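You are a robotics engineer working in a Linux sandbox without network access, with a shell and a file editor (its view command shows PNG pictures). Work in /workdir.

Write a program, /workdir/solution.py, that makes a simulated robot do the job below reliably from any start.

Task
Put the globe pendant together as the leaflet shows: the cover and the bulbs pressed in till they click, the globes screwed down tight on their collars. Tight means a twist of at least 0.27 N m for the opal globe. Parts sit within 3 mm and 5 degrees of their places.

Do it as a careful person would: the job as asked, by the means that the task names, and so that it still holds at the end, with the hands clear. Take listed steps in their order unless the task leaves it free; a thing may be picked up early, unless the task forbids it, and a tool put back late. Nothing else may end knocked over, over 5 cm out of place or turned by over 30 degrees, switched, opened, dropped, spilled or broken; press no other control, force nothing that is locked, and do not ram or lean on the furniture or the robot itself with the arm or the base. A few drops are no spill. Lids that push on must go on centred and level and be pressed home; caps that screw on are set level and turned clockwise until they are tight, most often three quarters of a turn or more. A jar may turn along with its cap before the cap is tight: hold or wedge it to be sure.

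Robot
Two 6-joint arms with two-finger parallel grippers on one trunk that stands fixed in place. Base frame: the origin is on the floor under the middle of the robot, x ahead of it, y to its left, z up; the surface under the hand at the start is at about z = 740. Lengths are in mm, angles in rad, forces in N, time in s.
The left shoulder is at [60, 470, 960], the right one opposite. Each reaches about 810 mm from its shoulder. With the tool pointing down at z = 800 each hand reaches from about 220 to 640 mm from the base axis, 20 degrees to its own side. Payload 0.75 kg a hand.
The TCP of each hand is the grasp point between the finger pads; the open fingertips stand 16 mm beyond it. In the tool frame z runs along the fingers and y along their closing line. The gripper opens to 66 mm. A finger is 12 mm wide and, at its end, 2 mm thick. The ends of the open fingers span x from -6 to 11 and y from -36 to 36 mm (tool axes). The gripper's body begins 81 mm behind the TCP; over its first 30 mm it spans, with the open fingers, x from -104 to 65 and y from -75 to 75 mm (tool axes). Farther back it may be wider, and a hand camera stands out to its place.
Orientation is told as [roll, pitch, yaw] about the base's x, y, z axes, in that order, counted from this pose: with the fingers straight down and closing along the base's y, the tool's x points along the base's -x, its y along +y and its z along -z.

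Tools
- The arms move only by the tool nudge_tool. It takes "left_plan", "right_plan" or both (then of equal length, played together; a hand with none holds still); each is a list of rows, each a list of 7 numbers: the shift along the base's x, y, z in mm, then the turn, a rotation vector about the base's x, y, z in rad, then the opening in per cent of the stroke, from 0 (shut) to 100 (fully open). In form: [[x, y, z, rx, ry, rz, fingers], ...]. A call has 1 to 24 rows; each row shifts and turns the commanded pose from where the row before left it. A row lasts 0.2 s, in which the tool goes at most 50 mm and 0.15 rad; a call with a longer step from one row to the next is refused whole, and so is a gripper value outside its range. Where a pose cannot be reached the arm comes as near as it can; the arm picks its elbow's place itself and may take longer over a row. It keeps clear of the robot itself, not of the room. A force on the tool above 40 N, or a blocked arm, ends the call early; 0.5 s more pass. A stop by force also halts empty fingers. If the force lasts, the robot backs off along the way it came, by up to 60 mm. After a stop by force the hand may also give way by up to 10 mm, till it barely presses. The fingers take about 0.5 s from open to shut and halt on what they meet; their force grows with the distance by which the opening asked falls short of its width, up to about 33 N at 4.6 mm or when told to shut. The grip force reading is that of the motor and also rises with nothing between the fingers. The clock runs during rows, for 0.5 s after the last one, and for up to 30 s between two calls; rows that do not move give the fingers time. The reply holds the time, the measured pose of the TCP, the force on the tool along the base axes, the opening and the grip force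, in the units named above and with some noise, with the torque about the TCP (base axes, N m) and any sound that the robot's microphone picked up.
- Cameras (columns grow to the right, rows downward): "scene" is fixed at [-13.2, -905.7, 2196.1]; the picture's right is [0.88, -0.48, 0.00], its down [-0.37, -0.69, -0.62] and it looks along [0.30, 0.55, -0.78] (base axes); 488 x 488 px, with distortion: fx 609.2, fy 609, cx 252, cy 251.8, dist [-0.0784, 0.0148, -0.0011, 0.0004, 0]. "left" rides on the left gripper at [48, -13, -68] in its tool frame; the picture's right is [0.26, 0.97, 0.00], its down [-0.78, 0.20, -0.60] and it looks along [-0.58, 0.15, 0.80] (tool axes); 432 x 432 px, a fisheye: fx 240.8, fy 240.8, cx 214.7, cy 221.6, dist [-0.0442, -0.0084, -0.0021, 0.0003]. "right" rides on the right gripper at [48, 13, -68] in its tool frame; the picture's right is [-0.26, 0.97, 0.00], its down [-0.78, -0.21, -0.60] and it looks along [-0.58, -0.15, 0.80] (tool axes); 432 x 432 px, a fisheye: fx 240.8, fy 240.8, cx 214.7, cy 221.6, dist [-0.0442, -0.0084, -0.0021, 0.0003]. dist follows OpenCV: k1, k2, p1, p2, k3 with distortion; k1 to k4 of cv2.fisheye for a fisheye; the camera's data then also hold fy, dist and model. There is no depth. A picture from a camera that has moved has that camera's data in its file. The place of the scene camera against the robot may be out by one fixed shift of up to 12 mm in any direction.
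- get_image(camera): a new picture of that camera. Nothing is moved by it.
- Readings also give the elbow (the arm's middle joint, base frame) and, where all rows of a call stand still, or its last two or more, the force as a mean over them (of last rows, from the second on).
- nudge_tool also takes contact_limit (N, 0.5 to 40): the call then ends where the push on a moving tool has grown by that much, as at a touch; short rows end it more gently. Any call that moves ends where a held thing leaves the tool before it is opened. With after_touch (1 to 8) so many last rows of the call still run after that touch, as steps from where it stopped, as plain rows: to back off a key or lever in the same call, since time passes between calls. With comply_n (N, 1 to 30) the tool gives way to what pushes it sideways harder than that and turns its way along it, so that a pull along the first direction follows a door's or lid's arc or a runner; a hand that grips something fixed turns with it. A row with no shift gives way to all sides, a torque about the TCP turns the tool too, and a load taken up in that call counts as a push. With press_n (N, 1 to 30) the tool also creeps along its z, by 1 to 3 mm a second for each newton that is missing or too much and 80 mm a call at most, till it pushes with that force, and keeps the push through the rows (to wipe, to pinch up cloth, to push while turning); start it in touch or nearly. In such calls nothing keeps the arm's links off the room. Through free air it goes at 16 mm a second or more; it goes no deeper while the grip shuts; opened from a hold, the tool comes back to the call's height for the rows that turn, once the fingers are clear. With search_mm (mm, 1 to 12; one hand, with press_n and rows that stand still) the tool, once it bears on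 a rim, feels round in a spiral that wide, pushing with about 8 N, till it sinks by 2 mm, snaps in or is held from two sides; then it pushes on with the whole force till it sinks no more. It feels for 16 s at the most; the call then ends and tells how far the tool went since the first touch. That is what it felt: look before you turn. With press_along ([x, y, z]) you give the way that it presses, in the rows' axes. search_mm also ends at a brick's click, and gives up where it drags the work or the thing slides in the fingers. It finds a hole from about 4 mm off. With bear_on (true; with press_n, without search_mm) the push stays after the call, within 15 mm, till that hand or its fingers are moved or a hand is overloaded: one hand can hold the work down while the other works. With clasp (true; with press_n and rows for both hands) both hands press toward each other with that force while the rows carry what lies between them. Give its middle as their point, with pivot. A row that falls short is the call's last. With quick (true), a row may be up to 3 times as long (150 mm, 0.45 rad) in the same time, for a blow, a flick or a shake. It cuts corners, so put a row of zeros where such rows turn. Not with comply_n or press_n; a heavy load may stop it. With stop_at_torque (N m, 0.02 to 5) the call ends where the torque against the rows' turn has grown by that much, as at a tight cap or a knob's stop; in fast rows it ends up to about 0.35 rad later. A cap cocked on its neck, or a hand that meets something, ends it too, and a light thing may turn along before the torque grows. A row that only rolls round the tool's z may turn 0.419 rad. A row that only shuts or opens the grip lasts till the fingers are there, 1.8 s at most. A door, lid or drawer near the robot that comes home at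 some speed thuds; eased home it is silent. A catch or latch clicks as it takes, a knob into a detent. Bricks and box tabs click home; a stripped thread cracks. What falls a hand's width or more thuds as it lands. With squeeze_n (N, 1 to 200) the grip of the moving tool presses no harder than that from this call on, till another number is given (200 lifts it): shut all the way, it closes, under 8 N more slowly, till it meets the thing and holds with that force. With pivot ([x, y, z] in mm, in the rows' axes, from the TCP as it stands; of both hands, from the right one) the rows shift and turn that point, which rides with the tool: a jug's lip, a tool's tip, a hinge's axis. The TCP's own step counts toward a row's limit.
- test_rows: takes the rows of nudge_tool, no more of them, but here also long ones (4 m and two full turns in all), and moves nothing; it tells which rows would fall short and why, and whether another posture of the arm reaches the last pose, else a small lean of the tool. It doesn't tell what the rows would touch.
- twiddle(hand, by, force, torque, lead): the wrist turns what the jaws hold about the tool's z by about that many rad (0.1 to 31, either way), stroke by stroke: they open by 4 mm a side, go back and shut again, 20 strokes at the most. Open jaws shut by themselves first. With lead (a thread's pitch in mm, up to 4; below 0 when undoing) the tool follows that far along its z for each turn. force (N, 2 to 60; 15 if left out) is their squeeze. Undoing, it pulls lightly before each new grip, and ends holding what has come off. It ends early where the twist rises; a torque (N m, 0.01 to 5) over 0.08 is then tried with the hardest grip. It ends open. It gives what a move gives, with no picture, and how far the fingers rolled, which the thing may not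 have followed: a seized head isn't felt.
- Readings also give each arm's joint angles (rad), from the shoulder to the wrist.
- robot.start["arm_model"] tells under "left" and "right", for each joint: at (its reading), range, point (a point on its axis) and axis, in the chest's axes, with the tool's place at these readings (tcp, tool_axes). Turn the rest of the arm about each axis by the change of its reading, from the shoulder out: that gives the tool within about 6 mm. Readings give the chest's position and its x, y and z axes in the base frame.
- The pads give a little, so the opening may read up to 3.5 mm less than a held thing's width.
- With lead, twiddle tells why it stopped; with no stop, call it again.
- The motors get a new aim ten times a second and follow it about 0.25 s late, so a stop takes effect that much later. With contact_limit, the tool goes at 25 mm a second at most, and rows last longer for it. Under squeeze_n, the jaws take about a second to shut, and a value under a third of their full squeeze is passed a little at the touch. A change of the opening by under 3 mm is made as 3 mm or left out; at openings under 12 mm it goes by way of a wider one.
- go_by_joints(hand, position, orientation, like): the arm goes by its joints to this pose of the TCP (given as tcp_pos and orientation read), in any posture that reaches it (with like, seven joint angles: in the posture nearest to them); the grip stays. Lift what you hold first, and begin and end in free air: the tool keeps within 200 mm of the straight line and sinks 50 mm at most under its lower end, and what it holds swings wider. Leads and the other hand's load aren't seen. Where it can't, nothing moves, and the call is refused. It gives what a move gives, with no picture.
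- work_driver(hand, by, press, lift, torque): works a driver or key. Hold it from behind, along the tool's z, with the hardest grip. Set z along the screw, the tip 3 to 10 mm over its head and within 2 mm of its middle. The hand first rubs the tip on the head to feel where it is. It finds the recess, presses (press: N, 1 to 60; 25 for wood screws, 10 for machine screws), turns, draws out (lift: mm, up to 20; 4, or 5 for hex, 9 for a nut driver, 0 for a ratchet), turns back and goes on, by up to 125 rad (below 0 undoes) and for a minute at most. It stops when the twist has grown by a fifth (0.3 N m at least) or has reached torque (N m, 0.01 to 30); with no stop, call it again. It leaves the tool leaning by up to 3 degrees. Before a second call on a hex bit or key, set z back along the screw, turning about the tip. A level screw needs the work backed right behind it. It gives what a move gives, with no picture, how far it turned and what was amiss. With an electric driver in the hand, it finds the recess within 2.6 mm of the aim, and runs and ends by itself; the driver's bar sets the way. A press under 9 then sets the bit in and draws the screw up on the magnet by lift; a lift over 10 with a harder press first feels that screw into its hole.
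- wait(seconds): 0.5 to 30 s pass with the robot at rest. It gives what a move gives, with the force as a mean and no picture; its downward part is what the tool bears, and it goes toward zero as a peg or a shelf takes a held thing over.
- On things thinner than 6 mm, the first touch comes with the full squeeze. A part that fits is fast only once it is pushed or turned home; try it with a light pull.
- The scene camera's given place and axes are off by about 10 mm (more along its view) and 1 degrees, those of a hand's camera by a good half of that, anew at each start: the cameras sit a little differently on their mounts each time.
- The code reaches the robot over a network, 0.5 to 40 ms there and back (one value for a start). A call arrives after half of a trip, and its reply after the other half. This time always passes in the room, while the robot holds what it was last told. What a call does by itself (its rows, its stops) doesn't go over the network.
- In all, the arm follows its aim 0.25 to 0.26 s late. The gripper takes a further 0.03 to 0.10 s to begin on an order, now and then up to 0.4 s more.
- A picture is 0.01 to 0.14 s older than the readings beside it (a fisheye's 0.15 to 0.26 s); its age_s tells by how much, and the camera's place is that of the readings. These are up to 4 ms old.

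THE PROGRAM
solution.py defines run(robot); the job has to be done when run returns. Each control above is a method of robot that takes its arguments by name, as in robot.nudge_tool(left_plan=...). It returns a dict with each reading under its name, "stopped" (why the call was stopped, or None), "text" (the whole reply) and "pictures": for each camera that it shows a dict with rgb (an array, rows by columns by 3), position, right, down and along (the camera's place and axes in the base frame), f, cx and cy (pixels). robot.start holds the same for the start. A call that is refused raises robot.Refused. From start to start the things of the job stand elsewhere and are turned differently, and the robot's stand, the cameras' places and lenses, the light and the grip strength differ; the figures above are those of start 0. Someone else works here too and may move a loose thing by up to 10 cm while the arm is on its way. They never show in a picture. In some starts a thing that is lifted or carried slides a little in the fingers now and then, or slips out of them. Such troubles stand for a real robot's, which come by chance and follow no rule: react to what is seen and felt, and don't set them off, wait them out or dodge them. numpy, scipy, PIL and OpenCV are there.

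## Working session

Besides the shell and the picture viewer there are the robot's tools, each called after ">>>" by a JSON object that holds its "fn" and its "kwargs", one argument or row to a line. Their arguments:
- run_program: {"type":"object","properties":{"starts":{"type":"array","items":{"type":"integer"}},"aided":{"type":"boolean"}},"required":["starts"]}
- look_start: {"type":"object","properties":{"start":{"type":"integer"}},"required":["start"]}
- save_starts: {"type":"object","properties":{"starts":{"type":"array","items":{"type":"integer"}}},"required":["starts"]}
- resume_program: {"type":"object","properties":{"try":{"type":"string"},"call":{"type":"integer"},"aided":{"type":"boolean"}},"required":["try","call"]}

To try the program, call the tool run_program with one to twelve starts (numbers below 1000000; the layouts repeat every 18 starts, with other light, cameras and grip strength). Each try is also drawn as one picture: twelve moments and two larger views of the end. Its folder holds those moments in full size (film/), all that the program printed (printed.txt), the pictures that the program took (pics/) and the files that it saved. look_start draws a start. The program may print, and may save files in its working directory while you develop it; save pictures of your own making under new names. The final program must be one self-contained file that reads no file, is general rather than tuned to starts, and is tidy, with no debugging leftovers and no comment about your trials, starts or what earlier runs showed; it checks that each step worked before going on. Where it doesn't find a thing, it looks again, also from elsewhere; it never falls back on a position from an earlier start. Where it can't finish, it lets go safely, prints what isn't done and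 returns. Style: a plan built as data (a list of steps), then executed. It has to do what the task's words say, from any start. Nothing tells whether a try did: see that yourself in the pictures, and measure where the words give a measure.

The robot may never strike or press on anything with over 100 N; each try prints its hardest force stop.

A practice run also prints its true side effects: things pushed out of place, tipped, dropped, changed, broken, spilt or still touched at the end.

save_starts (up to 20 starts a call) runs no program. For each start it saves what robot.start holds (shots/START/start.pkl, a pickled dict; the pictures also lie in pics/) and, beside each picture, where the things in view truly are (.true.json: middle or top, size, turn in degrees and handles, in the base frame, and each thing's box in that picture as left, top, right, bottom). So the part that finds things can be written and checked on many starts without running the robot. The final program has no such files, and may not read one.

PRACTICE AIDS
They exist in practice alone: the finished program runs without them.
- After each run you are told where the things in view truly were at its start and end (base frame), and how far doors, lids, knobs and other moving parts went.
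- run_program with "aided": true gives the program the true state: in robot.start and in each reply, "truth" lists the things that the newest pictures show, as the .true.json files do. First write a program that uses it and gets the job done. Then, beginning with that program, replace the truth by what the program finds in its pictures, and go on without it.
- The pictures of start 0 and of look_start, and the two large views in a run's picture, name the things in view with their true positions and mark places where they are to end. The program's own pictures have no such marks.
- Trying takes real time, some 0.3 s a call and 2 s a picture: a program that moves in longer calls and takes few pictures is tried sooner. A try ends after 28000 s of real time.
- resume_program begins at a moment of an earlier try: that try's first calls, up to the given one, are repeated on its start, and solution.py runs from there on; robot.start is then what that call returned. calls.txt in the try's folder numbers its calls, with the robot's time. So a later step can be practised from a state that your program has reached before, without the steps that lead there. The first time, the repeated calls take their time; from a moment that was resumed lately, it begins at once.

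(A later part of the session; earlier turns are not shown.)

```bash
cd /workdir && cat src/j_job.py
```

```text
# ----------------------------------------------------------------------------------------------------- the job

CLICKING = ("cover", "bulb")
THREAD_TURN, THREAD_DROP = 745 * DEG, 4.5
TIGHT = 0.27  # N m


class Twister:
    """A hand that screws a globe down, in strokes from a first heading of the tool to a last one."""

    def __init__(self, arm, centre, lean, first, last):
        self.arm, self.centre, self.lean, self.first, self.last = arm, centre, lean, first, last
        self.turned, self.twists, self.asides = 0.0, [0.15], {first: 0.0}

    def heading_of(self, pose):
        middle = (self.first + self.last) / 2
        return middle + wrap(bearing(pose[:, 1]) - np.pi / 2 - middle)

    def pose(self, heading, rise=0.0):
        return pinned(self.centre + rise * UP, tool_axes(heading, self.lean), TWIST_POINT)

    def astride(self, heading, rise=0.0):
        """The pose in which the fingers are evenly on both sides of the globe, as they were in the last stroke."""
        pose = self.pose(heading, rise)
        return shifted(pose, np.interp(heading, *zip(*sorted(self.asides.items()))) * pose[:3, 1])

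    def swing_to(self, heading):
        headings = np.linspace(self.heading_of(self.arm.pose), heading, 20)
        self.arm.glide(self.astride(headings[0], 12), speed=60)
        self.arm.glide(*(self.astride(heading, 12) for heading in headings), speed=150)

    def excess(self, readings=1):
        """By how much the last twists all exceeded that of the free turning, which is the joints' own friction."""
        return min(self.twists[-readings:]) - min(np.median(self.twists), 0.2)

    def stroke(self):
        """Grip the globe, turn it and let go; tell whether it would not turn further."""
        arm, heading, stuck = self.arm, self.first, False
        self.swing_to(heading)
        arm.lower(self.astride(heading), TWIST_POINT, across=1.5)
        arm.grip(0)
        if arm.width < 52:
            raise Setback("the fingers did not take the globe")
        self.asides, rise = {}, -arm.miss(self.pose(heading), TWIST_POINT)[2]
        while True:
            self.asides[heading] = -arm.miss(self.pose(heading), TWIST_POINT)[:3] @ self.pose(heading)[:3, 1]
            if stuck or heading <= self.last or arm.width < 53.5:
                break
            step = min(heading - self.last, (4 + 10 * ramp(self.excess(), 0.35, 0.05)) * DEG)
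            heading, self.turned = max(heading - step, self.last), self.turned + step
            rise -= step * THREAD_DROP / THREAD_TURN
            arm.glide(self.pose(heading, rise), force=-5 * UP, point=TWIST_POINT)
            self.twists.append(arm.moment[2])
            note("   turn %.0f" % (self.turned / DEG), arm.moment[2], arm.width, arm.force, true("globe", self.centre))  # dev
            stuck = self.excess() > 1.8 * TIGHT or (len(self.asides) >= 4 and self.excess(4) > 1.25 * TIGHT)
        arm.glide(arm.pose, speed=60)
        arm.grip(STROKE)
        return stuck

    def tighten(self):
        """Go on till the globe is tight. A stop that comes early or softly has to be met again in a new grip."""
        stops = 0
        for _ in range(int(4 * THREAD_TURN / (self.first - self.last)) + 4):
            stops = stops + 1 if self.stroke() else 0
            if stops > (self.turned < 0.9 * THREAD_TURN or self.excess() < 1.8 * TIGHT):
                return
        raise Setback("the globe does not get tight")


class Job(Bench):
    def __init__(self, robot):
        super().__init__(robot)
        self.to_pull, self.in_doubt = 2 * self.arms, None

    def first_parking(self, parts, **manner):
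        return next(filter(None, (plan_parking(self.arms, self.world, part, **manner) for part in parts)), None)

    def draw_canopy(self):
        """Draw one side of the canopy a little toward the robot, or first clear a part out of its way."""
        world, way = self.world, np.array([-28.0, 0, 0])
        swept = Solids([Thing("canopy", shifted(world.canopy.pose, 0.9 * (2 - len(self.to_pull) % 2) * way))])
        in_way = [part for part in world.loose if swept.gap(part.place) < max(WIDTHS[part.kind]) / 2 + 12]
        if move := self.first_parking(in_way):
            return self.carry(move)
        arm = self.to_pull[0] if self.to_pull and not in_way else None
        if not arm or not (visits := plan_pull(arm, world, way)):
            if arm and (move := self.first_parking(part for part in world.loose if swept.gap(part.place) < 70)):
                return self.carry(move)
            raise Setback("a part is out of reach")
        self.to_pull.remove(arm)
        self.spot_canopy(self.look_from(arm, visits[0].way_out[1]))
        arm.grip(visits[0].opening)
        arm.way_out = visits[0].way_out
        arm.glide(arm.way_out[0], shifted(visits[0].pose, 3 * UP), speed=60)
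        arm.lower(visits[0].pose, across=1.5)
        arm.grip(0)
        stem = apply(inverse(world.canopy.pose) @ arm.pose, TIP)
        for share in np.minimum(np.arange(1, 13) / 5, 1):
            arm.glide(shifted(visits[0].pose, share * way), speed=30, force=np.array([-7.0, 0, 0]) * share ** 0.3)
            arm.strain = arm.bend(arm.q, [-7.0, 0, 0], TIP) if share == 1 else arm.strain
            note("   pull", arm.miss(visits[1].pose)[:3], arm.force, arm.width, true("canopy", world.canopy.place))  # dev
            if arm.miss(visits[1].pose)[0] > -2:
                break
        arm.glide(arm.pose, speed=40)
        pivot = apply(world.canopy.pose, [-2.6 * stem[0], 0, 0])
        spin = bearing(apply(arm.pose, TIP) - pivot) - bearing(apply(world.canopy.pose, stem) - pivot)
        world.canopy.pose = pinned(apply(arm.pose, TIP), rot(2, spin) @ world.canopy.pose[:3, :3], stem)
        self.release(arm, visits[1])
        self.withdraw(arm)
        self.spot_canopy(arm.look(), leeway=10)
        note("PULLED", world.canopy.place, bearing(world.canopy.pose[:, 0]) / DEG, true("canopy", world.canopy.place))  # dev

    def make_room(self):
        """Bring parts to the front that the hands could not reach past the canopy when their turn comes."""
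        world, order = self.world, list(SEATS)
        for _ in range(24):
            stranded = [part for part in world.loose if not can_pick(self.arms, part, [
                world.canopy, *world.holders, *(Thing(kind, world.seat(kind, number))
                                                for kind in order[:order.index(part.kind) + 1]
                                                for number in range(len(SEATS[kind])))])]
            moves = [plan_parking(self.arms, world, part) for part in stranded]
            move = min(filter(None, moves), key=lambda move: move.pick.cost, default=None)
            note("stranded", [(p.kind, p.place, m and round(float(m.pick.cost), 1)) for p, m in zip(stranded, moves)])  # dev
            if self.to_pull and (len(self.to_pull) % 2 or not all(move and move.pick.cost < 9 for move in moves)):
                self.draw_canopy()
            elif move:
                self.carry(move)
            else:
                return

    def next_move(self, kind, number):
        """The next move toward filling a seat, and whether it goes to the seat; else it goes to a free place."""
        world, seat = self.world, self.world.seat(kind, number)
        parts = [part for part in world.loose if part.kind == kind]
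        parts = [part for part in parts if norm(part.place - seat[:3, 3]) < 25] or parts
        parts.sort(key=lambda part: -part.place[1] * seat[1, 3])
        if not parts:
            raised = [part for part in world.loose if part.kind == "globe" and part.place[2] > TABLE + 38]
            if self.surveys > 1 and (move := self.first_parking(raised)):
                return move, False
            raise Setback(f"no {kind} was found")
        on_seat = [part for part in world.loose if part.kind != kind and norm(part.place - seat[:3, 3]) < 45]
        if move := self.first_parking(on_seat):
            return move, False
        if moves := list(filter(None, (plan_fitting(self.arms, world, part, seat) for part in parts))):
            return min(moves, key=lambda move: max(move.cost, 5) - 2 * move.part.inspected), True
        parts.sort(key=lambda part: not part.inspected)
        near = [other for place in [*(part.place for part in parts), seat[:3, 3]]
                for other in sorted(world.loose, key=lambda other: norm(other.place - place))
                if 0 < norm(other.place - place) < 130 and not other.parkings]
        return (self.first_parking([part for part in parts if not part.parkings or tilt(part.pose) > 0.2], seat=seat)
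                or self.first_parking(other for part in parts for other in in_the_way(self.arms, world, part, seat)
                                      if other.parkings < 3)
                or self.first_parking([part for part in parts if 0 < part.parkings < 4], seat=seat)
                or self.first_parking([part for part in parts if tilt(part.pose) > 0.5], upright=False)
                or self.first_parking(near)), False

    def fetch(self, kind, number):
        """End with a part in a hand that can take it to the seat."""
        for _ in range(16):
            move, to_seat = self.next_move(kind, number)
            if not move:
                self.draw_canopy()
            elif to_seat and (move.part.inspected or kind in ("cover", "collar")):
                self.pick(move)
                return move
            else:
                self.carry(move)
        raise Setback(f"no {kind} could be brought to its place")

    def aim(self, arm, view, planned, number):
        """The pose of the tool that seats the held part, by one picture of both; it is near the planned one."""
        kind = arm.held.kind
        seat = self.spot_canopy(view, [self.spot_held(arm, view)]) @ frame(SEATS[kind][number])
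        axes = swing((planned @ arm.held.pose)[:3, 2], UP) @ planned[:3, :3]
        if kind in ("cover", "bulb"):
            axes = rot(2, wrap(bearing(seat[:, 0]) - bearing(axes @ arm.held.pose[:3, 0]), np.pi)) @ axes
        goal = pinned(seat[:3, 3], axes, arm.held.place)
        mark("aim", kind, number, seat, arm.pose, arm.held.pose)  # dev
        q = arm.joints(goal)
        if (arm.held.sure < 0.3 or apart(arm.pose_at(q), goal) > 1 or norm(turn_of(goal @ inverse(planned))) > 25 * DEG
                or Room(arm, self.world.things()).hand_gap(q, arm.width) < -1):
            raise Setback(f"the {kind} has shifted too far in the fingers")
        return goal

    def enter(self, arm, goal, point, search):
        """Let the held part down from just over its seat; tell whether it went in."""
        kind = arm.held.kind
        depth = {"cover": 10, "collar": 10, "bulb": 5.5, "globe": 6.3}[kind]
        if arm.lower(goal, point, HOLDS[kind].rise + 2, 0.6 if kind == "bulb" else 0.9) > depth and search:
            arm.feel_about(search)
            note("   SEARCH", arm.miss(goal, point)[:3], [l for l in REC.log[-1][2]["text"].split("\n") if "touch" in l or "sank" in l], true(kind, apply(goal, arm.held.place)))  # dev
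        return -arm.miss(goal, point)[2] < depth

    def press_home(self, arm, point):
        """Bear down ever harder, keeping the fingers straight over the part's foot; tell whether it clicked."""
        q, force, aside = arm.q, 2, np.zeros(3)
        for _ in range(16):
            miss = arm.miss(arm.pose_at(q))[:3]
            force = max(force + 4 - 7 * ramp(norm(miss[:2]), 1, 3), 6)
            aside[:2] = np.clip(aside[:2] + 0.9 * miss[:2], -7, 7)
            if "snap" in arm.heard or force > 36 or norm(arm.force) > 33 or miss[2] > 6:
                break
            arm.bear(q, aside - force * UP, point)
            note("   push", int(force), arm.miss(arm.pose_at(q))[:3], aside[:2], arm.force, arm.heard, true(arm.held.kind, apply(arm.pose, arm.held.place)))  # dev
        return "snap" in arm.heard

    def is_seated(self, view, kind, number, height):
        """Whether a picture shows a part on its seat, or at most so high over it; the world takes note of it."""
        world = self.world
        world.fitted.pop((kind, number), None)
        seat = self.spot_canopy(view, [Thing(kind, world.seat(kind, number))], 6) @ frame(SEATS[kind][number])
        world.loose = [part for part in world.loose if part.kind != kind or norm(part.place - seat[:3, 3]) > 35]
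        for doubt, reaches in (doubts(0.3, 4, 1, 2), (6, 3, 2)), (doubts(3, 4, 8, 8), (14, 8, 4, 2)):
            fit = max((fit_thing(Thing(kind, shifted(seat, rise * UP)), world.things(), [view.altered(leniency=0.4)],
                                 doubt, reaches, SEATED[kind]) for rise in (0, 4, 8, 12, 17)), key=lambda fit: fit.sure)
            off = fit.place - seat[:3, 3]
            note("CHECK", kind, number, off, "tilt", tilt(fit.pose) / DEG, fit.support, fit.seen, true(kind, seat[:3, 3]))  # dev
            if fit.support > 0.36 and norm(off[:2]) < 2.5 and -4 < off[2] < height + 3:
                world.fitted[kind, number] = np.clip(off[2], 0, height)
                self.in_doubt = None
                return True
        if fit.support > 0.5:
            world.loose.append(Thing(kind, fit.pose))
        return False

    def examine(self, kind, number, height):
        """Look at a seat from close by, with room left for whatever may be on it."""
        seat, world = self.world.seat(kind, number), self.world
        world.loose += [Thing(kind, shifted(seat, rise * UP)) for rise in (0, 15)]
        arm, visit = plan_vantage(self.arms, world, seat[:3, 3], 75 if kind == "globe" else 55, 35 * DEG)
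        if not arm:
            raise Setback(f"there is no room to look at the {kind}")
        self.look_from(arm, visit.way_out[1])
        return self.is_seated(self.look_closely(arm, visit), kind, number, height)

    def check_seat(self, arm, kind, number, height):
        if not self.is_seated(arm.look(), kind, number, height) and not self.examine(kind, number, height):
            raise Setback(f"the {kind} does not sit right")

    def fit(self, kind, number):
        """Fetch a part and set it on its seat; press it home if it is one that clicks."""
        height = THREAD_DROP * (kind == "globe")
        if self.in_doubt == (kind, number):
            self.examine(kind, number, height)
        if (kind, number) in self.world.fitted:
            return
        move = self.fetch(kind, number)
        arm, visit, self.in_doubt = move.arm, move.put, None
        goal = self.aim(arm, self.look_from(arm, visit.way_out[1]), visit.pose, number)
        for search in (3, 3, 5) if kind in CLICKING else (0, 0, 4):
            self.withdraw(arm)
            arm.way_out, arm.heard = moved_to(visit, goal).way_out, ""
            arm.glide(between(*arm.way_out, 0.25 if kind == "collar" else 0.1), speed=80)
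            goal = self.aim(arm, arm.look(), visit.pose, number)
            arm.way_out, foot = moved_to(visit, goal).way_out, apply(arm.held.pose, -FOOT[kind] * UP)
            arm.glide(arm.way_out[0], speed=60)
            if self.enter(arm, goal, foot, search) and (kind not in CLICKING or self.press_home(arm, foot)):
                break
            arm.relax()
        else:
            raise Setback(f"the {kind} did not go in")
        self.world.fitted[kind, number], self.in_doubt = height, (kind, number)
        self.release(arm, visit)
        self.check_seat(arm, kind, number, height)

    def screw(self, number):
        self.fit("globe", number)
        if not (plan := plan_strokes(self.arms, self.world, number)):
            raise Setback("there is no room to turn the globe")
        arm, lean, first, last, visit = plan
        note("STROKES", arm.hand, lean / DEG, (first - last) / DEG)  # dev
        centre = apply(self.spot_canopy(self.look_from(arm, visit.way_out[1])), SEATS["globe"][number])
        hand = Twister(arm, centre + THREAD_DROP / 2 * UP, lean, first, last)
        arm.grip(STROKE)
        arm.way_out = moved_to(visit, hand.pose(hand.heading_of(visit.pose))).way_out
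        arm.glide(shifted(arm.way_out[0], 10 * UP), speed=80)
        self.in_doubt = ("globe", number)
        try:
            hand.tighten()
        finally:
            arm.grip(STROKE)
            hand.swing_to(hand.heading_of(visit.pose))
        self.withdraw(arm)
        self.check_seat(arm, "globe", number, 0)

    def stand_clear(self):
        self.free_hands()
        self.rest()

    def attempt(self, step):
        """Do a step, looking at the table anew after each setback; tell whether it was done."""
        for count in range(7):
            try:
                if count and step.action is not Job.stand_clear:
                    self.free_hands()
                    self.survey()
                note("STEP", step.words)  # dev
                step.action(self, *step.arguments)
                return True
            except Setback as setback:
                note("SETBACK", setback)  # dev
                print(f"While trying to {step.words}: {setback}.")
        return False


Step = namedtuple("Step", "words action arguments", defaults=[()])
STAND_CLEAR = Step("take the hands clear", Job.stand_clear)
PLAN = [
    Step("find the parts", Job.survey),
    Step("bring the parts within reach", Job.make_room),
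    Step("press the cover on", Job.fit, ("cover", 0)),
    *(Step(f"set collar {n + 1} on", Job.fit, ("collar", n)) for n in range(4)),
    *(Step(f"press bulb {n + 1} in", Job.fit, ("bulb", n)) for n in range(4)),
    *(step for n in range(4) for step in (Step(f"set globe {n + 1} on", Job.fit, ("globe", n)),
                                          Step(f"screw globe {n + 1} tight", Job.screw, (n,)))),
    STAND_CLEAR,
]


def run(robot):
    job = Job(robot)
    for index, step in enumerate(PLAN):
        if not job.attempt(step):
            job.attempt(STAND_CLEAR)
            print("Not done: " + "; ".join(step.words for step in PLAN[index:-1] or PLAN[-1:]) + ".")
            return
    print("The pendant is put together.")
```

```bash
cd /workdir && cat src/h_plan.py
```

```text
# ---------------------------------------------------------------------------------------------- planning moves

# place: where the part is held. points: where in the tool that place may lie. lean: how the tool best leans when
# fitting it. rise: how far over its seat it hangs clear of it.
Hold = namedtuple("Hold", "place points lean rise")
HOLDS = {"cover": Hold(2 * UP, [TIP], 45 * DEG, 14), "collar": Hold(0 * UP, [(4, 0, 12)], 15 * DEG, 17),
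         "bulb": Hold(9 * UP, [TIP], 30 * DEG, 9),
         "globe": Hold(0 * UP, [(2, 0, 4), (4, 0, 10), (7, 0, 12.5)], 40 * DEG, 41)}
Visit = namedtuple("Visit", "cost pose opening way_out")
Move = namedtuple("Move", "cost arm part pick put goal")
HEADINGS = np.arange(0, 360, 10) * DEG
LEAST_GAP, PICK_RISE = 2.5, 12
TWIST_POINT = np.array([3.0, 0, 6])  # where in the tool the middle of a globe lies while it is screwed down
BODY = Solids([Thing("robot", np.eye(4))])


def moved_to(visit, pose):
    return visit._replace(pose=pose, way_out=[shifted(pose, (stop - visit.pose)[:3, 3]) for stop in visit.way_out])


def way_up(pose):
    """The steepest way in which open fingers can leave a part."""
    return unit(UP - pose[2, 1] * pose[:3, 1])


def lean_of(pose):
    return np.arctan2(-pose[..., 2, 0], -pose[..., 2, 2])


def awkwardness(arm, q):
    """How badly a posture suits fine work; infinite where the arm cannot take it."""
    cost = (4 * ramp(q[..., 2], 0.9, 0.38) ** 2 + 3 * ramp(q[..., 4], 0.6, 0.2) + ramp(q[..., 4], 1.6, 2.0)
            + 0.4 * np.abs(q[..., 3]) + 0.2 * np.abs(q[..., 5]) + ramp(q[..., 1], 1.1, 1.2))
    return np.where(arm.chain.within(q), cost, np.inf)


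class Room:
    """How much room an arm, and what it holds, has among the things on the table."""

    def __init__(self, arm, things):
        self.arm, self.solids = arm, Solids(things)

    def gap(self, centres, radii):
        return (np.minimum(self.solids.gap(centres), centres[..., 2] - TABLE) - radii).min(-1)

    def hand_gap(self, q, width):
        balls = hand_balls(round(width))
        elbow, wrist, _, tool = self.arm.chain.links(q + self.arm.errors[:6])
        centres = np.concatenate([apply(tool, balls[:, :3]), np.linspace(wrist, elbow, 8, axis=-2)[..., 1:5, :]], -2)
        centres[..., :len(balls), 2] += 7 * (balls[:, 2] > 3)  # the fingertips may come close to what is under them
        gap = self.gap(centres + self.arm.errors[6:9], np.r_[balls[:, 3], [35] * 4])
        if centres[..., :len(balls), 0].min() < 260:  # the robot keeps off its own base by its readings
            gap = np.minimum(gap, (BODY.gap(apply(self.arm.chain.pose(q), balls[:, :3])) - balls[:, 3]).min(-1))
        return gap

    def held_gap(self, q, held):
        balls = part_balls(held.kind)
        return self.gap(apply(self.arm.pose_at(q) @ held.pose, balls[:, :3]), balls[:, 3])

    def visit(self, pose, width, held=None, rise=0.0):
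        """The best way to and from a pose: straight up a little, then off at a slant. None if there is no room."""
        q = self.arm.joints(pose)
        if not self.arm.chain.within(q):
            return None
        upward = way_up(pose)
        above = shifted(pose, (rise + 12) * upward)
        climb = self.arm.joints(np.linspace(pose, above, 3))
        if not self.arm.chain.within(climb).all():
            return None
        closed = self.hand_gap(climb, width).min()
        if closed < LEAST_GAP:
            return None
        for opening in np.minimum(width + np.array([16, 11, 7]), STROKE):
            least = min(closed, self.hand_gap(climb, opening).min())
            if least > (opening - width) / 2:
                break
        visits = []
        slants = sorted((0, 0.5, -0.5, 1.0, -1.0), key=lambda slant: abs(slant + 0.6 * lean_of(pose)))
        for slant in slants if least > LEAST_GAP else ():
            end = shifted(above, 65 * turn(slant * pose[:3, 1]) @ upward)
            path = self.arm.joints(np.linspace(above, end, 6))
            if self.arm.chain.within(path).all():
                gaps = self.hand_gap(path, opening)
                if held:
                    gaps = np.minimum(gaps, self.held_gap(path, held) + 4)
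                gap = min(least, (gaps - np.linspace(0, 5, 6)).min())
                if gap > LEAST_GAP:
                    cost = awkwardness(self.arm, q) + 5 * ramp(gap, 9, 2) ** 2 + ramp(gaps[-1], 25, 0)
                    visits.append(Visit(cost, pose, opening, [above, end]))
                    if gap == least and gaps[-1] > 25:
                        break
        return min(visits, key=lambda visit: visit.cost, default=None)

    def route(self, goal, width, held=None):
        """Joint angles from here to the goal, with the arm raised on the way as much as it must be."""
        start, best = self.arm.q, (-np.inf, None)
        for lift, fold in [(0, 0), *product((0.1, 0.2, 0.32, 0.45, 0.6), (0, 0.6, 1.1))]:
            raised = np.clip(np.array([start, goal]) + lift * np.array([0, -1, fold, 0, 0, 0]), Chain.LOW, Chain.HIGH)
            path = np.vstack([np.linspace(a, b, int(np.abs(b - a).max() / 0.03) + 2)[1:]
                              for a, b in zip([start, *raised], [*raised, goal])])
            gaps = self.hand_gap(path, width)
            if held:
                gaps = np.minimum(gaps, self.held_gap(path, held))
            places = self.arm.pose_at(path)[:, :3, 3]
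            wanted = np.minimum(28, np.minimum(*(gaps[k] - 3 + 0.25 * norm(places - places[k]) for k in (0, -1))))
            best = max(best, ((gaps - wanted).min(), path), key=lambda pair: pair[0])
            if best[0] >= 0:
                break
        if best[0] < -15:
            raise Setback(f"the {self.arm.hand} arm has no clear way")
        return best[1]


def grips_on(part):
    """Poses of the tool that hold a part, each with the width that it spans and a cost of its own."""
    if part.kind == "cover":
        lines = [(side * part.pose[:3, k], width, 0) for k, width in enumerate(WIDTHS["cover"]) for side in (1, -1)
                 if abs(part.pose[2, k]) < 0.5]
    else:
        width, level = WIDTHS[part.kind][0], rot(2, HEADINGS)[:, 1]
        lines = [(way, width, 0) for way in level if part.kind == "globe" or abs(way @ part.axis) < 0.06]
        if part.kind == "globe":
            lines += [(unit(way + slope * UP), width, 3) for way, slope in product(level, (-0.3, 0.3))]
        elif tilt(part.pose) > 3 * DEG:
            lines += [(side * turn(roll * part.axis) @ unit(np.cross(UP, part.axis)), width, 8 * abs(roll))
                      for side, roll in product((1, -1), (0, 0.3, -0.3))]
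    hold, balls = HOLDS[part.kind], part_balls(part.kind)
    floor = (apply(part.pose, balls[:, :3])[:, 2] - balls[:, 3]).min() + 1.5
    grips = []
    for (way, width, cost), (rank, point) in product(lines, enumerate(hold.points)):
        down = unit(way[2] * way - UP)
        axes = np.column_stack([np.cross(way, down), way, down]) @ rot(1, np.arange(-60, 51, 5) * DEG)
        poses = pinned(apply(part.pose, hold.place), axes, point)
        tips = apply(poses, [p for side in (1, -1) for p in finger_section(15.7, width + 10, side)])
        poses[:, 2, 3] += np.maximum(floor - tips[..., 2].min(1), 0)
        grips += [(pose, width, cost + 2 * rank + 0.5 * abs(lean_of(pose))) for pose in poses]
    return grips


def can_pick(arms, part, things):
    poses, widths, _ = zip(*grips_on(part))
    for arm in arms:
        room, cost = Room(arm, things), awkwardness(arm, arm.joints(np.array(poses)))
        for k in np.argsort(cost)[:np.isfinite(cost).sum()]:
            visit = room.visit(poses[k], widths[k], Thing(part.kind, inverse(poses[k]) @ part.pose), PICK_RISE)
            if visit and visit.cost < 7:
                return True
    return False


def plan_move(arms, world, part, goals, surcharges, fitting):
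    """The easiest way to carry a part to one of the goals with one grip, or None. A part in hand keeps its grip."""
    holder, best = next((arm for arm in arms if arm.held), None), None
    arms, grips = ([holder], [(holder.pose, holder.width + 2, 0)]) if holder else (arms, grips_on(part))
    for arm in arms if grips and len(goals) else ():
        picks, widths, costs = (np.array(column) for column in zip(*grips))
        ease = costs + awkwardness(arm, arm.joints(picks))
        kept = np.argsort(ease)[:min(np.isfinite(ease).sum(), 150000 // len(goals))]
        picks, widths, costs, ease = picks[kept], widths[kept], costs[kept], ease[kept]
        puts = np.array(goals) @ inverse(part.pose) @ picks[:, None]
        extra = np.array(surcharges) + np.where(np.abs(puts[..., 2, 1]) < 0.33, 6 * np.abs(puts[..., 2, 1]), np.inf)
        off_lean = np.abs(lean_of(puts) - HOLDS[part.kind].lean)
        extra += np.where(lean_of(puts) > -0.2, 3 * off_lean, np.inf) if fitting else off_lean
        room, visits = Room(arm, world.things(part)), {}

        def visit(pose, k, rise):
            key = np.round(pose * [30, 30, 30, 0.5]).astype(int).tobytes()
            if key not in visits:
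                visits[key] = room.visit(pose, widths[k], Thing(part.kind, inverse(picks[k]) @ part.pose), rise)
            return visits[key]

        least = ease[:, None] + extra + awkwardness(arm, arm.joints(puts))
        for k, g in zip(*np.unravel_index(np.argsort(least, axis=None), least.shape)):
            if least[k, g] >= (best.cost - 0.3 if best else np.inf) or len(visits) > (300 if best else 1200):
                break
            pick = Visit(0, picks[k], 0, []) if holder else visit(picks[k], k, PICK_RISE)
            if pick and (put := visit(puts[k, g], k, HOLDS[part.kind].rise if fitting else PICK_RISE)):
                cost = costs[k] + extra[k, g] + pick.cost + put.cost
                if not best or cost < best.cost:
                    best = Move(cost, arm, part, pick, put, goals[g])
    return best


def plan_fitting(arms, world, part, seat):
    spins = (0, np.pi) if part.kind in ("cover", "bulb") else HEADINGS - bearing(seat[:, 0])
    return plan_move(arms, world, part, seat @ frame(axes=rot(2, spins)), np.zeros(len(spins)), True)


def in_the_way(arms, world, part, seat):
    """The loose parts that keep the hand from taking this one straight to the seat."""
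    cleared = copy(world)
    cleared.loose = []
    if move := plan_fitting(arms, cleared, part, seat):
        for other, visit in product(world.loose, (move.put, move.pick)):
            path = move.arm.track(visit.pose, *visit.way_out)
            if other is not part and Room(move.arm, [other]).hand_gap(path, visit.opening).min() < 2 * LEAST_GAP:
                yield other


def free_places(arms, world, part, seat):
    """Bare places on the table and their costs: best those with room round them from which the seat is reached."""
    grid, usable = table_grid(0)[::4, ::4].reshape(-1, 3), world.usable[::4, ::4].ravel()
    gap = np.minimum(Solids(world.things(part)).gap(grid + 10 * UP, 100), usable)
    reach = np.max([norm((grid - arm.chain.shoulder)[:, :2]) for arm in arms], 0)
    cost = 4 * ramp(gap, 90, 35) ** 2 + np.maximum(reach - 540, 0) / 40 + np.abs(grid[:, 0] - 330) / 100
    cost[gap < 38], places, handy = np.inf, [], []
    while np.isfinite(cost.min()) and len(places) < (6 if seat is None else 16) and len(handy) < 3:
        place = grid[cost.argmin()]
        places.append((place, cost.min()))
        cost[norm(grid - place) < 45] = np.inf
        if seat is not None:
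            later, moved = copy(world), Thing(part.kind, frame(place + FOOT[part.kind] * UP, seat[:3, :3]))
            later.loose = [other for other in world.loose if other is not part]
            if onward := plan_fitting(arms, later, moved, seat):
                handy.append((place, places[-1][1] + onward.cost))
    return handy or places[:6]


def plan_parking(arms, world, part, upright=True, seat=None):
    """Set a part on a free place: upright and best turned as its seat is, or else lying with its top outward."""
    wanted = 0 if upright else 80 * DEG if part.kind == "globe" else 90 * DEG
    axes = turn((wanted - tilt(part.pose)) * unit(np.cross(UP, part.axis))) @ part.pose[:3, :3]
    balls = part_balls(part.kind)
    height = (balls[:, 3] - balls[:, :3] @ axes[2]).max()
    if not upright:
        off = np.abs(wrap(HEADINGS + bearing(axes[:, 2]))) / 3
    elif part.kind in ("cover", "bulb"):
        off = np.abs(wrap(HEADINGS + bearing(axes[:, 0]) - bearing(world.canopy.pose[:, 0]), np.pi))
    else:
        off = 0 * HEADINGS
    pairs = list(product(free_places(arms, world, part, seat), zip(HEADINGS, 3 * ramp(off, 0.15, 0.8))))
    return plan_move(arms, world, part,
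                     [frame(place + height * UP, rot(2, spin) @ axes) for (place, _), (spin, _) in pairs],
                     [first + second for (_, first), (_, second) in pairs], False)


def plan_vantage(arms, world, place, distance, lean, shunned=()):
    """An arm and a visit from which its camera sees a place past the fingertips, from another side than before."""
    headings, leans, distances = np.reshape(
        np.meshgrid(HEADINGS, np.arange(-10, 61, 10) * DEG, distance + np.array([0, 30, 70])), (3, -1))
    axes = tool_axes(headings, leans)
    poses = frame(place + 5 * axes[..., 0] - distances[:, None] * axes[..., 2], axes)
    extra = 6 * np.abs(leans - lean) + (distances - distance) / 30
    for eye in shunned:
        extra += 4 * ramp(np.abs(wrap(headings - bearing(place - eye))), 60 * DEG, 0)
    others = Solids([thing for thing in world.things() if norm(thing.place - place) > 3])
    best = (np.inf, None, None)
    for arm in arms:
        room, least = Room(arm, world.things()), extra + awkwardness(arm, arm.joints(poses))
        for k in np.argsort(least):
            if least[k] >= best[0]:
                break
            if room.hand_gap(arm.joints(poses[k]), STROKE) > 12 and (visit := room.visit(poses[k], STROKE)):
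                hidden = others.hides(place + np.outer([-17, -8, 0, 10], UP), (poses[k] @ arm.mount())[:3, 3])
                best = min(best, (visit.cost + extra[k] + 3 * hidden.sum(), arm, visit), key=lambda b: b[0])
    return best[1:]


def plan_pull(arm, world, way):
    """The visits at which an arm takes the inner stem on its side and, having drawn the canopy, lets it go."""
    stem = max(apply(world.canopy.pose, [[-60, 0, 45], [60, 0, 45]]), key=lambda place: arm.side * place[1])
    poses = pinned(stem, tool_axes(*np.reshape(np.meshgrid(HEADINGS, np.arange(40, 71, 5) * DEG), (2, -1))), TIP)
    cost = awkwardness(arm, arm.joints(poses))
    rooms = [Room(arm, [*world.things(), Thing("canopy", shifted(world.canopy.pose, by))][1:]) for by in (0, way)]
    for k in np.argsort(cost)[:np.isfinite(cost).sum()]:
        visits = [room.visit(shifted(poses[k], by), 26) for room, by in zip(rooms, (0, way))]
        if all(visits) and max(visit.cost for visit in visits) < cost[k] + 3:
            return visits
    return None


def plan_strokes(arms, world, number):
    """The arm, lean and first and last heading with which the fingers can turn a globe farthest in one go."""
    centre, best = world.seat("globe", number)[:3, 3] + 2 * UP, (0, None)
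    for arm, lean in product(arms, np.arange(0, 66, 5) * DEG):
        room = Room(arm, world.things(("globe", number)))
        headings = bearing(centre - arm.chain.shoulder) + np.arange(140, -141, -4) * DEG
        q = arm.joints(pinned(centre, tool_axes(headings, lean), TWIST_POINT))
        fine = arm.chain.within(q) & (q[:, 2] > 0.52) & (q[:, 4] > 0.3)
        if fine.any():
            fine[fine] = room.hand_gap(q[fine], STROKE) > 7
        ends = np.flatnonzero(np.diff(np.r_[0, fine, 0]))
        for first, last in zip(headings[ends[::2]], headings[ends[1::2] - 1]):
            if first - last > best[0]:
                ways = [room.visit(pinned(centre, tool_axes(heading, lean), TWIST_POINT), 60)
                        for heading in (first, (first + last) / 2)]
                if any(ways):
                    best = (first - last, (arm, lean, first, last, ways[0] or ways[1]))
    return best[1] if best[0] > 15 * DEG else None
```

```bash
cd /workdir && cat src/c_view.py src/e_find.py
```

```text
# ---------------------------------------------------------------------------------------------------- pictures

def table_colour(picture):
    rgb = cv2.GaussianBlur(np.float32(picture["rgb"]), (0, 0), 1.5).reshape(-1, 3)
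    rgb = rgb[rgb.mean(1) > 70]
    blue = rgb[:, 2] / (rgb[:, 0] + 1)
    return np.median(rgb[blue >= np.percentile(blue, 60)], 0)


class View:
    """A hand camera's picture, its lens and pose, and maps of how well each pixel fits each material."""
    leniency = 0.0  # how much more like the material than the thing itself its background may look

    def __init__(self, picture, arm):
        self.arm, self.q, self.width = arm, arm.q, arm.width
        self.focal = np.array([picture["f"], picture["fy"]])
        self.middle = np.array([picture["cx"], picture["cy"]])
        self.bend = np.r_[picture["dist"][::-1], 1]
        self.rgb = picture["rgb"]  # dev
        rgb = np.float32(picture["rgb"])
        ratio = np.log((cv2.GaussianBlur(rgb, (0, 0), 0.6) + 8) / (arm.table_colour + 8))
        warm, light = ratio[..., 0] - ratio[..., 2], ratio.mean(2)
        lit, plain = ramp(light, -1.2, -0.8), ramp(np.abs(warm - 0.3), 0.28, 0.08)
        self.colour = rgb / arm.table_colour.mean()
        self.maps = {
            "table": ramp(warm, 0.18, 0.08) * lit,
            "thing": ramp(warm, 0.08, 0.28) * lit,
            "white": ramp(warm, 0.08, 0.22) * ramp(warm, 0.62, 0.46) * ramp(light, -0.9, -0.5),
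            "brass": ramp(warm, 0.3, 0.55) * lit,
            "pale": 0.7 * light - 2.5 * np.abs(warm - 0.5),
            "dark": ramp(light, -0.3, -1.3),
            "shine": light + 0.6 * warm,
            "warm": 1.5 * warm,
            "plain": plain,
            "sooty": 0.7 * (plain - light),
        }
        rows, columns = np.indices(warm.shape)
        self.lens = np.float32(np.hypot(columns - self.middle[0], rows - self.middle[1]) < 0.95 * self.focal[0])
        self.locate()

    @property
    def eye(self):
        return self.pose[:3, 3]

    def altered(self, **changes):
        other = copy(self)
        vars(other).update(changes)
        return other

    def locate(self):
        """Take the camera's pose from what is now known of the arm, and blank out the fingers."""
        mount = self.arm.mount()
        self.pose = self.arm.pose_at(self.q) @ mount
        clear = np.uint8(self.lens)
        levels = np.linspace(15.7, -78, 20)
        for side, pair in product((1, -1), zip(levels, levels[1:])):
            corners = self.project([p for z in pair for p in finger_section(z, self.width, side, 5)], mount)
            cv2.fillConvexPoly(clear, cv2.convexHull(np.int32(np.round(corners))), 0)
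        self.clear = np.float32(cv2.erode(clear, np.ones((3, 3), np.uint8), borderValue=0))

    def spread(self, angle):
        """How far from the picture's middle, in focal lengths, a ray at this angle lands."""
        return angle * np.polyval(self.bend, angle * angle)

    def project(self, points, pose=None):
        pose = self.pose if pose is None else pose
        p = (np.asarray(points, float) - pose[:3, 3]) @ pose[:3, :3]
        off = np.maximum(np.hypot(p[..., 0], p[..., 1]), 1e-9)
        angle = np.minimum(np.arctan2(off, p[..., 2]), 1.6)
        return self.middle + self.focal * p[..., :2] * (self.spread(angle) / off)[..., None]

    def at_height(self, pixel, z):
        p = (pixel - self.middle) / self.focal
        angles = np.linspace(0, 1.5, 300)
        angle = np.interp(norm(p), self.spread(angles), angles)
        ray = self.pose[:3, :3] @ np.r_[unit(p) * np.sin(angle), np.cos(angle)]
        return self.eye + ray * (z - self.eye[2]) / min(ray[2], -1e-3)

    @staticmethod
    def sample(image, pixels):
        p = np.float32(pixels)
        flat = p.reshape(-1, p.shape[-2] if p.ndim > 1 else 1, 2)
        return cv2.remap(image, flat, None, cv2.INTER_LINEAR).reshape(p.shape[:-1] + image.shape[2:])

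    def shows(self, material, points):
        return self.sample(self.maps[material], self.project(points))

    def sees(self, points):
        return self.sample(self.clear, self.project(points)) > 0.99


class Fit:
    """The pose of an outline, fitted to the edges in pictures along with how far bright edges spill over.

    doubt is how far the pose may be from the guess (three shifts, three turns), reaches how many pixels wide each
    round looks for edges. seen is the share of the outline that is in view, support the share of that on an edge.
    """
    STEP = 0.5

    def __init__(self, views, outline, guess, doubt, reaches=(6, 3, 2), solids=None):
        self.outline, self.solids, self.pose = outline, solids, guess
        self.views = views  # dev
        leash, change = np.maximum(np.r_[doubt, 0.25], 1e-5) ** -2.0, np.zeros(7)
        for reach in reaches:
            self.marks = []  # dev
            rows = [self.search(view, reach) for view in views]
            miss, slopes, strength, shown = (np.concatenate(column) for column in zip(*rows))
            change[6] = 0
            for width in np.geomspace(reach, max(0.6, reach / 4), 6):
                weight = strength / (1 + (miss / width) ** 2) ** 2
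                firmness = slopes.T @ (slopes * weight[:, None]) + np.diag(leash)
                step = -np.linalg.solve(firmness, slopes.T @ (weight * miss) + leash * change)
                change, miss = change + step, miss + slopes @ step
            self.pose = varied(guess, change)
        self.place = self.pose[:3, 3]
        self.hits = int(np.sum((np.abs(miss) < 1.0) & (strength > 0.25)))
        self.seen = float(shown.mean())
        self.support = self.hits / max(shown.sum(), 1)
        self.sure = self.hits / (shown.sum() + 25)
        self.equations = np.column_stack([slopes[:, 6], slopes[:, :6], miss - change[6] * slopes[:, 6]])
        self.equations *= np.sqrt(weight)[:, None]
        self.state, self.miss, self.firmness, self.bloom = shown * 1 + ((np.abs(miss) < 1.0) & (strength > 0.25)), miss, firmness, change[6]  # dev

    def search(self, view, reach):
        """For each point of the outline: how far it is off its edge, how that varies with the pose, the edge's
        strength, and whether it is in view."""
        curves = self.outline(apply(inverse(self.pose), view.eye))
        points = apply(self.pose, np.concatenate([curve for curve, _ in curves]))
        onward = np.concatenate([np.gradient(curve, axis=0) for curve, _ in curves]) @ self.pose[:3, :3].T
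        materials = np.repeat([material for _, material in curves], [len(curve) for curve, _ in curves])
        pixels = view.project(points)
        self.marks.append(pixels)  # dev
        normals = unit((view.project(points + 0.01 * onward) - pixels)[:, ::-1] * [-1, 1])
        motions = np.array([*(np.broadcast_to(e, points.shape) for e in np.eye(3)),
                            *(np.cross(e, points - self.pose[:3, 3]) for e in np.eye(3))])
        slopes = np.sum((view.project(points + 1e-4 * motions) - pixels) * normals, 2) / 1e-4
        offsets = np.arange(-reach - 2.5, reach + 2.51, self.STEP)
        grid = pixels[:, None] + offsets[:, None] * normals[:, None]
        colour, clear = view.sample(view.colour, grid) ** 2.2, view.sample(view.clear, grid) > 0.99
        inside = np.zeros(grid.shape[:2])
        for material in set(materials):
            inside[materials == material] = view.sample(view.maps[material], grid[materials == material])
        edge = norm(colour[:, 5:-3] - colour[:, 3:-5]) + 0.5 * norm(colour[:, 6:-2] - colour[:, 2:-6])
        contrast = edge / 2.2 / (colour[:, 4:-4].mean(2) + 0.01) ** 0.55
        proper = ramp(inside[:, :-8] - inside[:, 8:], -view.leniency, 0.35) * clear[:, :-8] * clear[:, 8:]
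        score = (np.sqrt(contrast) * proper * np.exp(-0.5 * (offsets[4:-4] / (1.2 * reach)) ** 2))[:, 1:-1]
        score *= (edge[:, 1:-1] >= edge[:, :-2]) & (edge[:, 1:-1] > edge[:, 2:])
        n, k = np.arange(len(points)), score.argmax(1) + 1
        before, peak, after = edge[n, k - 1], edge[n, k], edge[n, k + 1]
        fine = np.clip(0.5 * (after - before) / np.maximum(2 * peak - before - after, 1e-6), -0.5, 0.5)
        shown = clear[:, len(offsets) // 2 - 4] & clear[:, len(offsets) // 2 + 4]
        if self.solids and shown.any():
            shown[shown] = ~self.solids(self.pose).hides(points[shown], view.eye)
        strength = ramp(contrast[n, k], 0.04, 0.25) * proper[n, k] * (score[n, k - 1] > 0) * shown
        spill = np.tanh(2 * np.log((colour[n, k].mean(1) + 0.01) / (colour[n, k + 8].mean(1) + 0.01)))
        return -(offsets[k + 4] + fine * self.STEP), np.column_stack([*slopes, spill]), strength, shown
# ---------------------------------------------------------------------------------------------- finding things

CELL, CORNER, CELLS = 2.5, np.array([140.0, -720.0]), (290, 590)


def table_grid(height):
    """Points over the whole table, rows along x and columns along y."""
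    return np.dstack([np.moveaxis(np.indices(CELLS), 0, -1) * CELL + CORNER, np.full(CELLS, TABLE + height)])


def mean_over(image, reach, region):
    """Each cell's mean over a region round it, given as a test of the offsets x and y."""
    count = int(reach / CELL) + 1
    kernel = np.float32(region(*np.mgrid[-count:count + 1, -count:count + 1] * CELL))
    return cv2.filter2D(np.float32(image), -1, kernel / kernel.sum())


def ring_mean(image, inner, outer):
    return mean_over(image, outer, lambda x, y: (np.hypot(x, y) >= inner) & (np.hypot(x, y) <= outer))


def peaks(score, least, spacing):
    tops = (score >= cv2.dilate(score, np.ones((spacing, spacing), np.uint8))) & (score > least)
    kept = []
    for cell in sorted(map(tuple, np.argwhere(tops)), key=lambda cell: -score[cell]):
        if all(norm(np.subtract(cell, other)) > spacing / 2 for other in kept):
            kept.append(cell)
    return kept


def doubts(across, height, tilt_by=0.0, spin_by=0.0):
    return np.array([across, across, height, tilt_by * DEG, tilt_by * DEG, spin_by * DEG])


def spot_collars(view):
    grid = table_grid(9)
    brass = view.sample(view.maps["brass"] * view.clear, view.project(grid))
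    score = ring_mean(brass, 13, 19) - np.maximum(0.7 * ring_mean(brass, 0, 6), ring_mean(brass, 26, 31))
    for cell in peaks(score, 0.35, 13)[:10]:
        yield Fit([view], collar_outline, frame(grid[cell] - 4.5 * UP), doubts(30, 30), (3, 2, 1.5))


def spot_globes(view):
    depth = cv2.distanceTransform(np.uint8(view.maps["white"] * view.clear > 0.5), cv2.DIST_L2, 5)
    for cell in peaks(depth, 6, 13)[:40]:
        guess = view.at_height(cell[::-1], TABLE + FOOT["globe"])
        radius = view.focal[0] * 30 / norm(guess - view.eye)
        if 0.55 < depth[cell] / radius < 1.3 and radius > 10:
            yield Fit([view], globe_outline, frame(guess), doubts(40, 40), (int(radius / 2), 4, 2, 1.5))


class Sighting:
    """What one picture tells of a thing: its pose before the camera, and how firmly the edges hold it there."""

    def __init__(self, kind, view, fit):
        self.kind, self.view, self.pose = kind, view, inverse(view.pose) @ fit.pose
        root = np.linalg.qr(np.vstack([fit.equations * (20 / fit.hits) ** 0.25, np.diag([2.5] + [0] * 7)]), "r")
        self.firmness, self.rest = root[1:7, 1:7] @ np.kron(np.eye(2), view.pose[:3, :3]), root[1:7, 7]

    @property
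    def place(self):
        return (self.view.pose @ self.pose)[:3, 3]


def sightings_in(view):
    found = []
    for kind, spot in (("collar", spot_collars), ("globe", spot_globes)):
        for fit in spot(view):
            if (fit.support > 0.7 and fit.seen > 0.7 and abs(fit.place[2] - TABLE - FOOT[kind]) < 70
                    and all(norm(fit.place - other.place) > 25 for other in found)):
                found.append(Sighting(kind, view, fit))
    return found


def clusters(sightings, radius):
    groups, rest = [], list(sightings)
    while rest:
        places, kinds = np.array([s.place for s in rest]), np.array([s.kind for s in rest])
        close = (norm((places - places[:, None])[..., :2]) < radius) & (kinds == kinds[:, None])
        groups.append([s for s, member in zip(rest, close[close.sum(1).argmax()]) if member])
        rest = [s for s in rest if s not in groups[-1]]
    return groups


def calibrate_mount(arm, views):
    """Find how the camera sits on the hand from how it sees the open fingers."""
    nominal = MOUNTS[arm.hand]
    views = [view.altered(pose=nominal, clear=view.lens, maps={"dark": ramp(view.maps["dark"], 0, 0.25)})
             for view in views if view.arm is arm]
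    best = max((Fit(views, lambda eye: fingers_outline(eye, views[0].width), frame([0, y, z]), doubts(8, 8, 0.4, 0.4),
                    (25, 12, 6, 3, 2)) for y, z in product((-7, 0, 7), repeat=2)), key=lambda fit: fit.support)
    if best.support < 0.6:
        raise Setback(f"the {arm.hand} camera does not show the fingers")
    mount = inverse(best.pose) @ nominal
    arm.errors[9:] = np.r_[(mount - nominal)[:3, 3], turn_of(mount @ inverse(nominal))]


def calibrate_joints(arms, views, groups):
    """Find the errors of both arms with which the sightings of each thing agree."""
    sightings = [s for group in groups for s in group]
    group_of = np.repeat(np.arange(len(groups)), [len(group) for group in groups])
    seen, firmness, rest, q = (np.array(column) for column in
                               zip(*[(s.pose, s.firmness, s.rest, s.view.q) for s in sightings]))
    owners = [np.array([s.view.arm is arm for s in sightings]) for arm in arms]
    heights = np.array([TABLE + FOOT.get(group[0].kind, 0) for group in groups])
    leeway = np.array([1.5 if group[0].kind == "globe" else 0.3 for group in groups])
    usual = np.tile(np.r_[np.array([1, 0.5, 0.5, 2.5, 1.5, 3]) * DEG, 4.5, 4.5, 3], 2)
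    first = np.array([[*np.median([s.place for s in group], 0), bearing((group[0].view.pose @ group[0].pose)[:, 0])]
                      for group in groups])

    def misfit(x):
        things, expected = x[18:].reshape(-1, 4), np.zeros_like(seen)
        poses = frame(things[:, :3], rot(2, things[:, 3]))[group_of]
        for arm, own, errors in zip(arms, owners, (x[:18] * usual).reshape(2, 9)):
            expected[own] = inverse(arm.pose_at(q[own], errors) @ arm.mount()) @ poses[own]
        twist = expected @ inverse(seen)
        off = np.column_stack([(expected - seen)[:, :3, 3],
                               (twist[:, [2, 0, 1], [1, 2, 0]] - twist[:, [1, 2, 0], [2, 0, 1]]) / 2])
        return np.r_[(np.einsum("nij,nj->ni", firmness, off) + rest).ravel(), (things[:, 2] - heights) / leeway,
                     things[:, 3] - first[:, 3], np.repeat(x[:18] / 4, 16)]

    guess = np.r_[np.ravel([arm.errors[:9] for arm in arms]) / usual, first.ravel()]
    for loss, scale in (("soft_l1", 2.0), ("cauchy", 2.0)):
        guess = least_squares(misfit, guess, loss=loss, f_scale=scale, x_scale="jac", max_nfev=40).x
    for arm, errors in zip(arms, (guess[:18] * usual).reshape(2, 9)):
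        arm.errors[:9] = errors
    for view in views:
        view.locate()
    note("bundle", len(seen), np.median(norm(misfit(guess)[:6 * len(seen)].reshape(-1, 6))).round(2))  # dev
    return [Thing(group[0].kind, frame(x[:3], rot(2, x[3]))) for group, x in zip(groups, guess[18:].reshape(-1, 4))]
```

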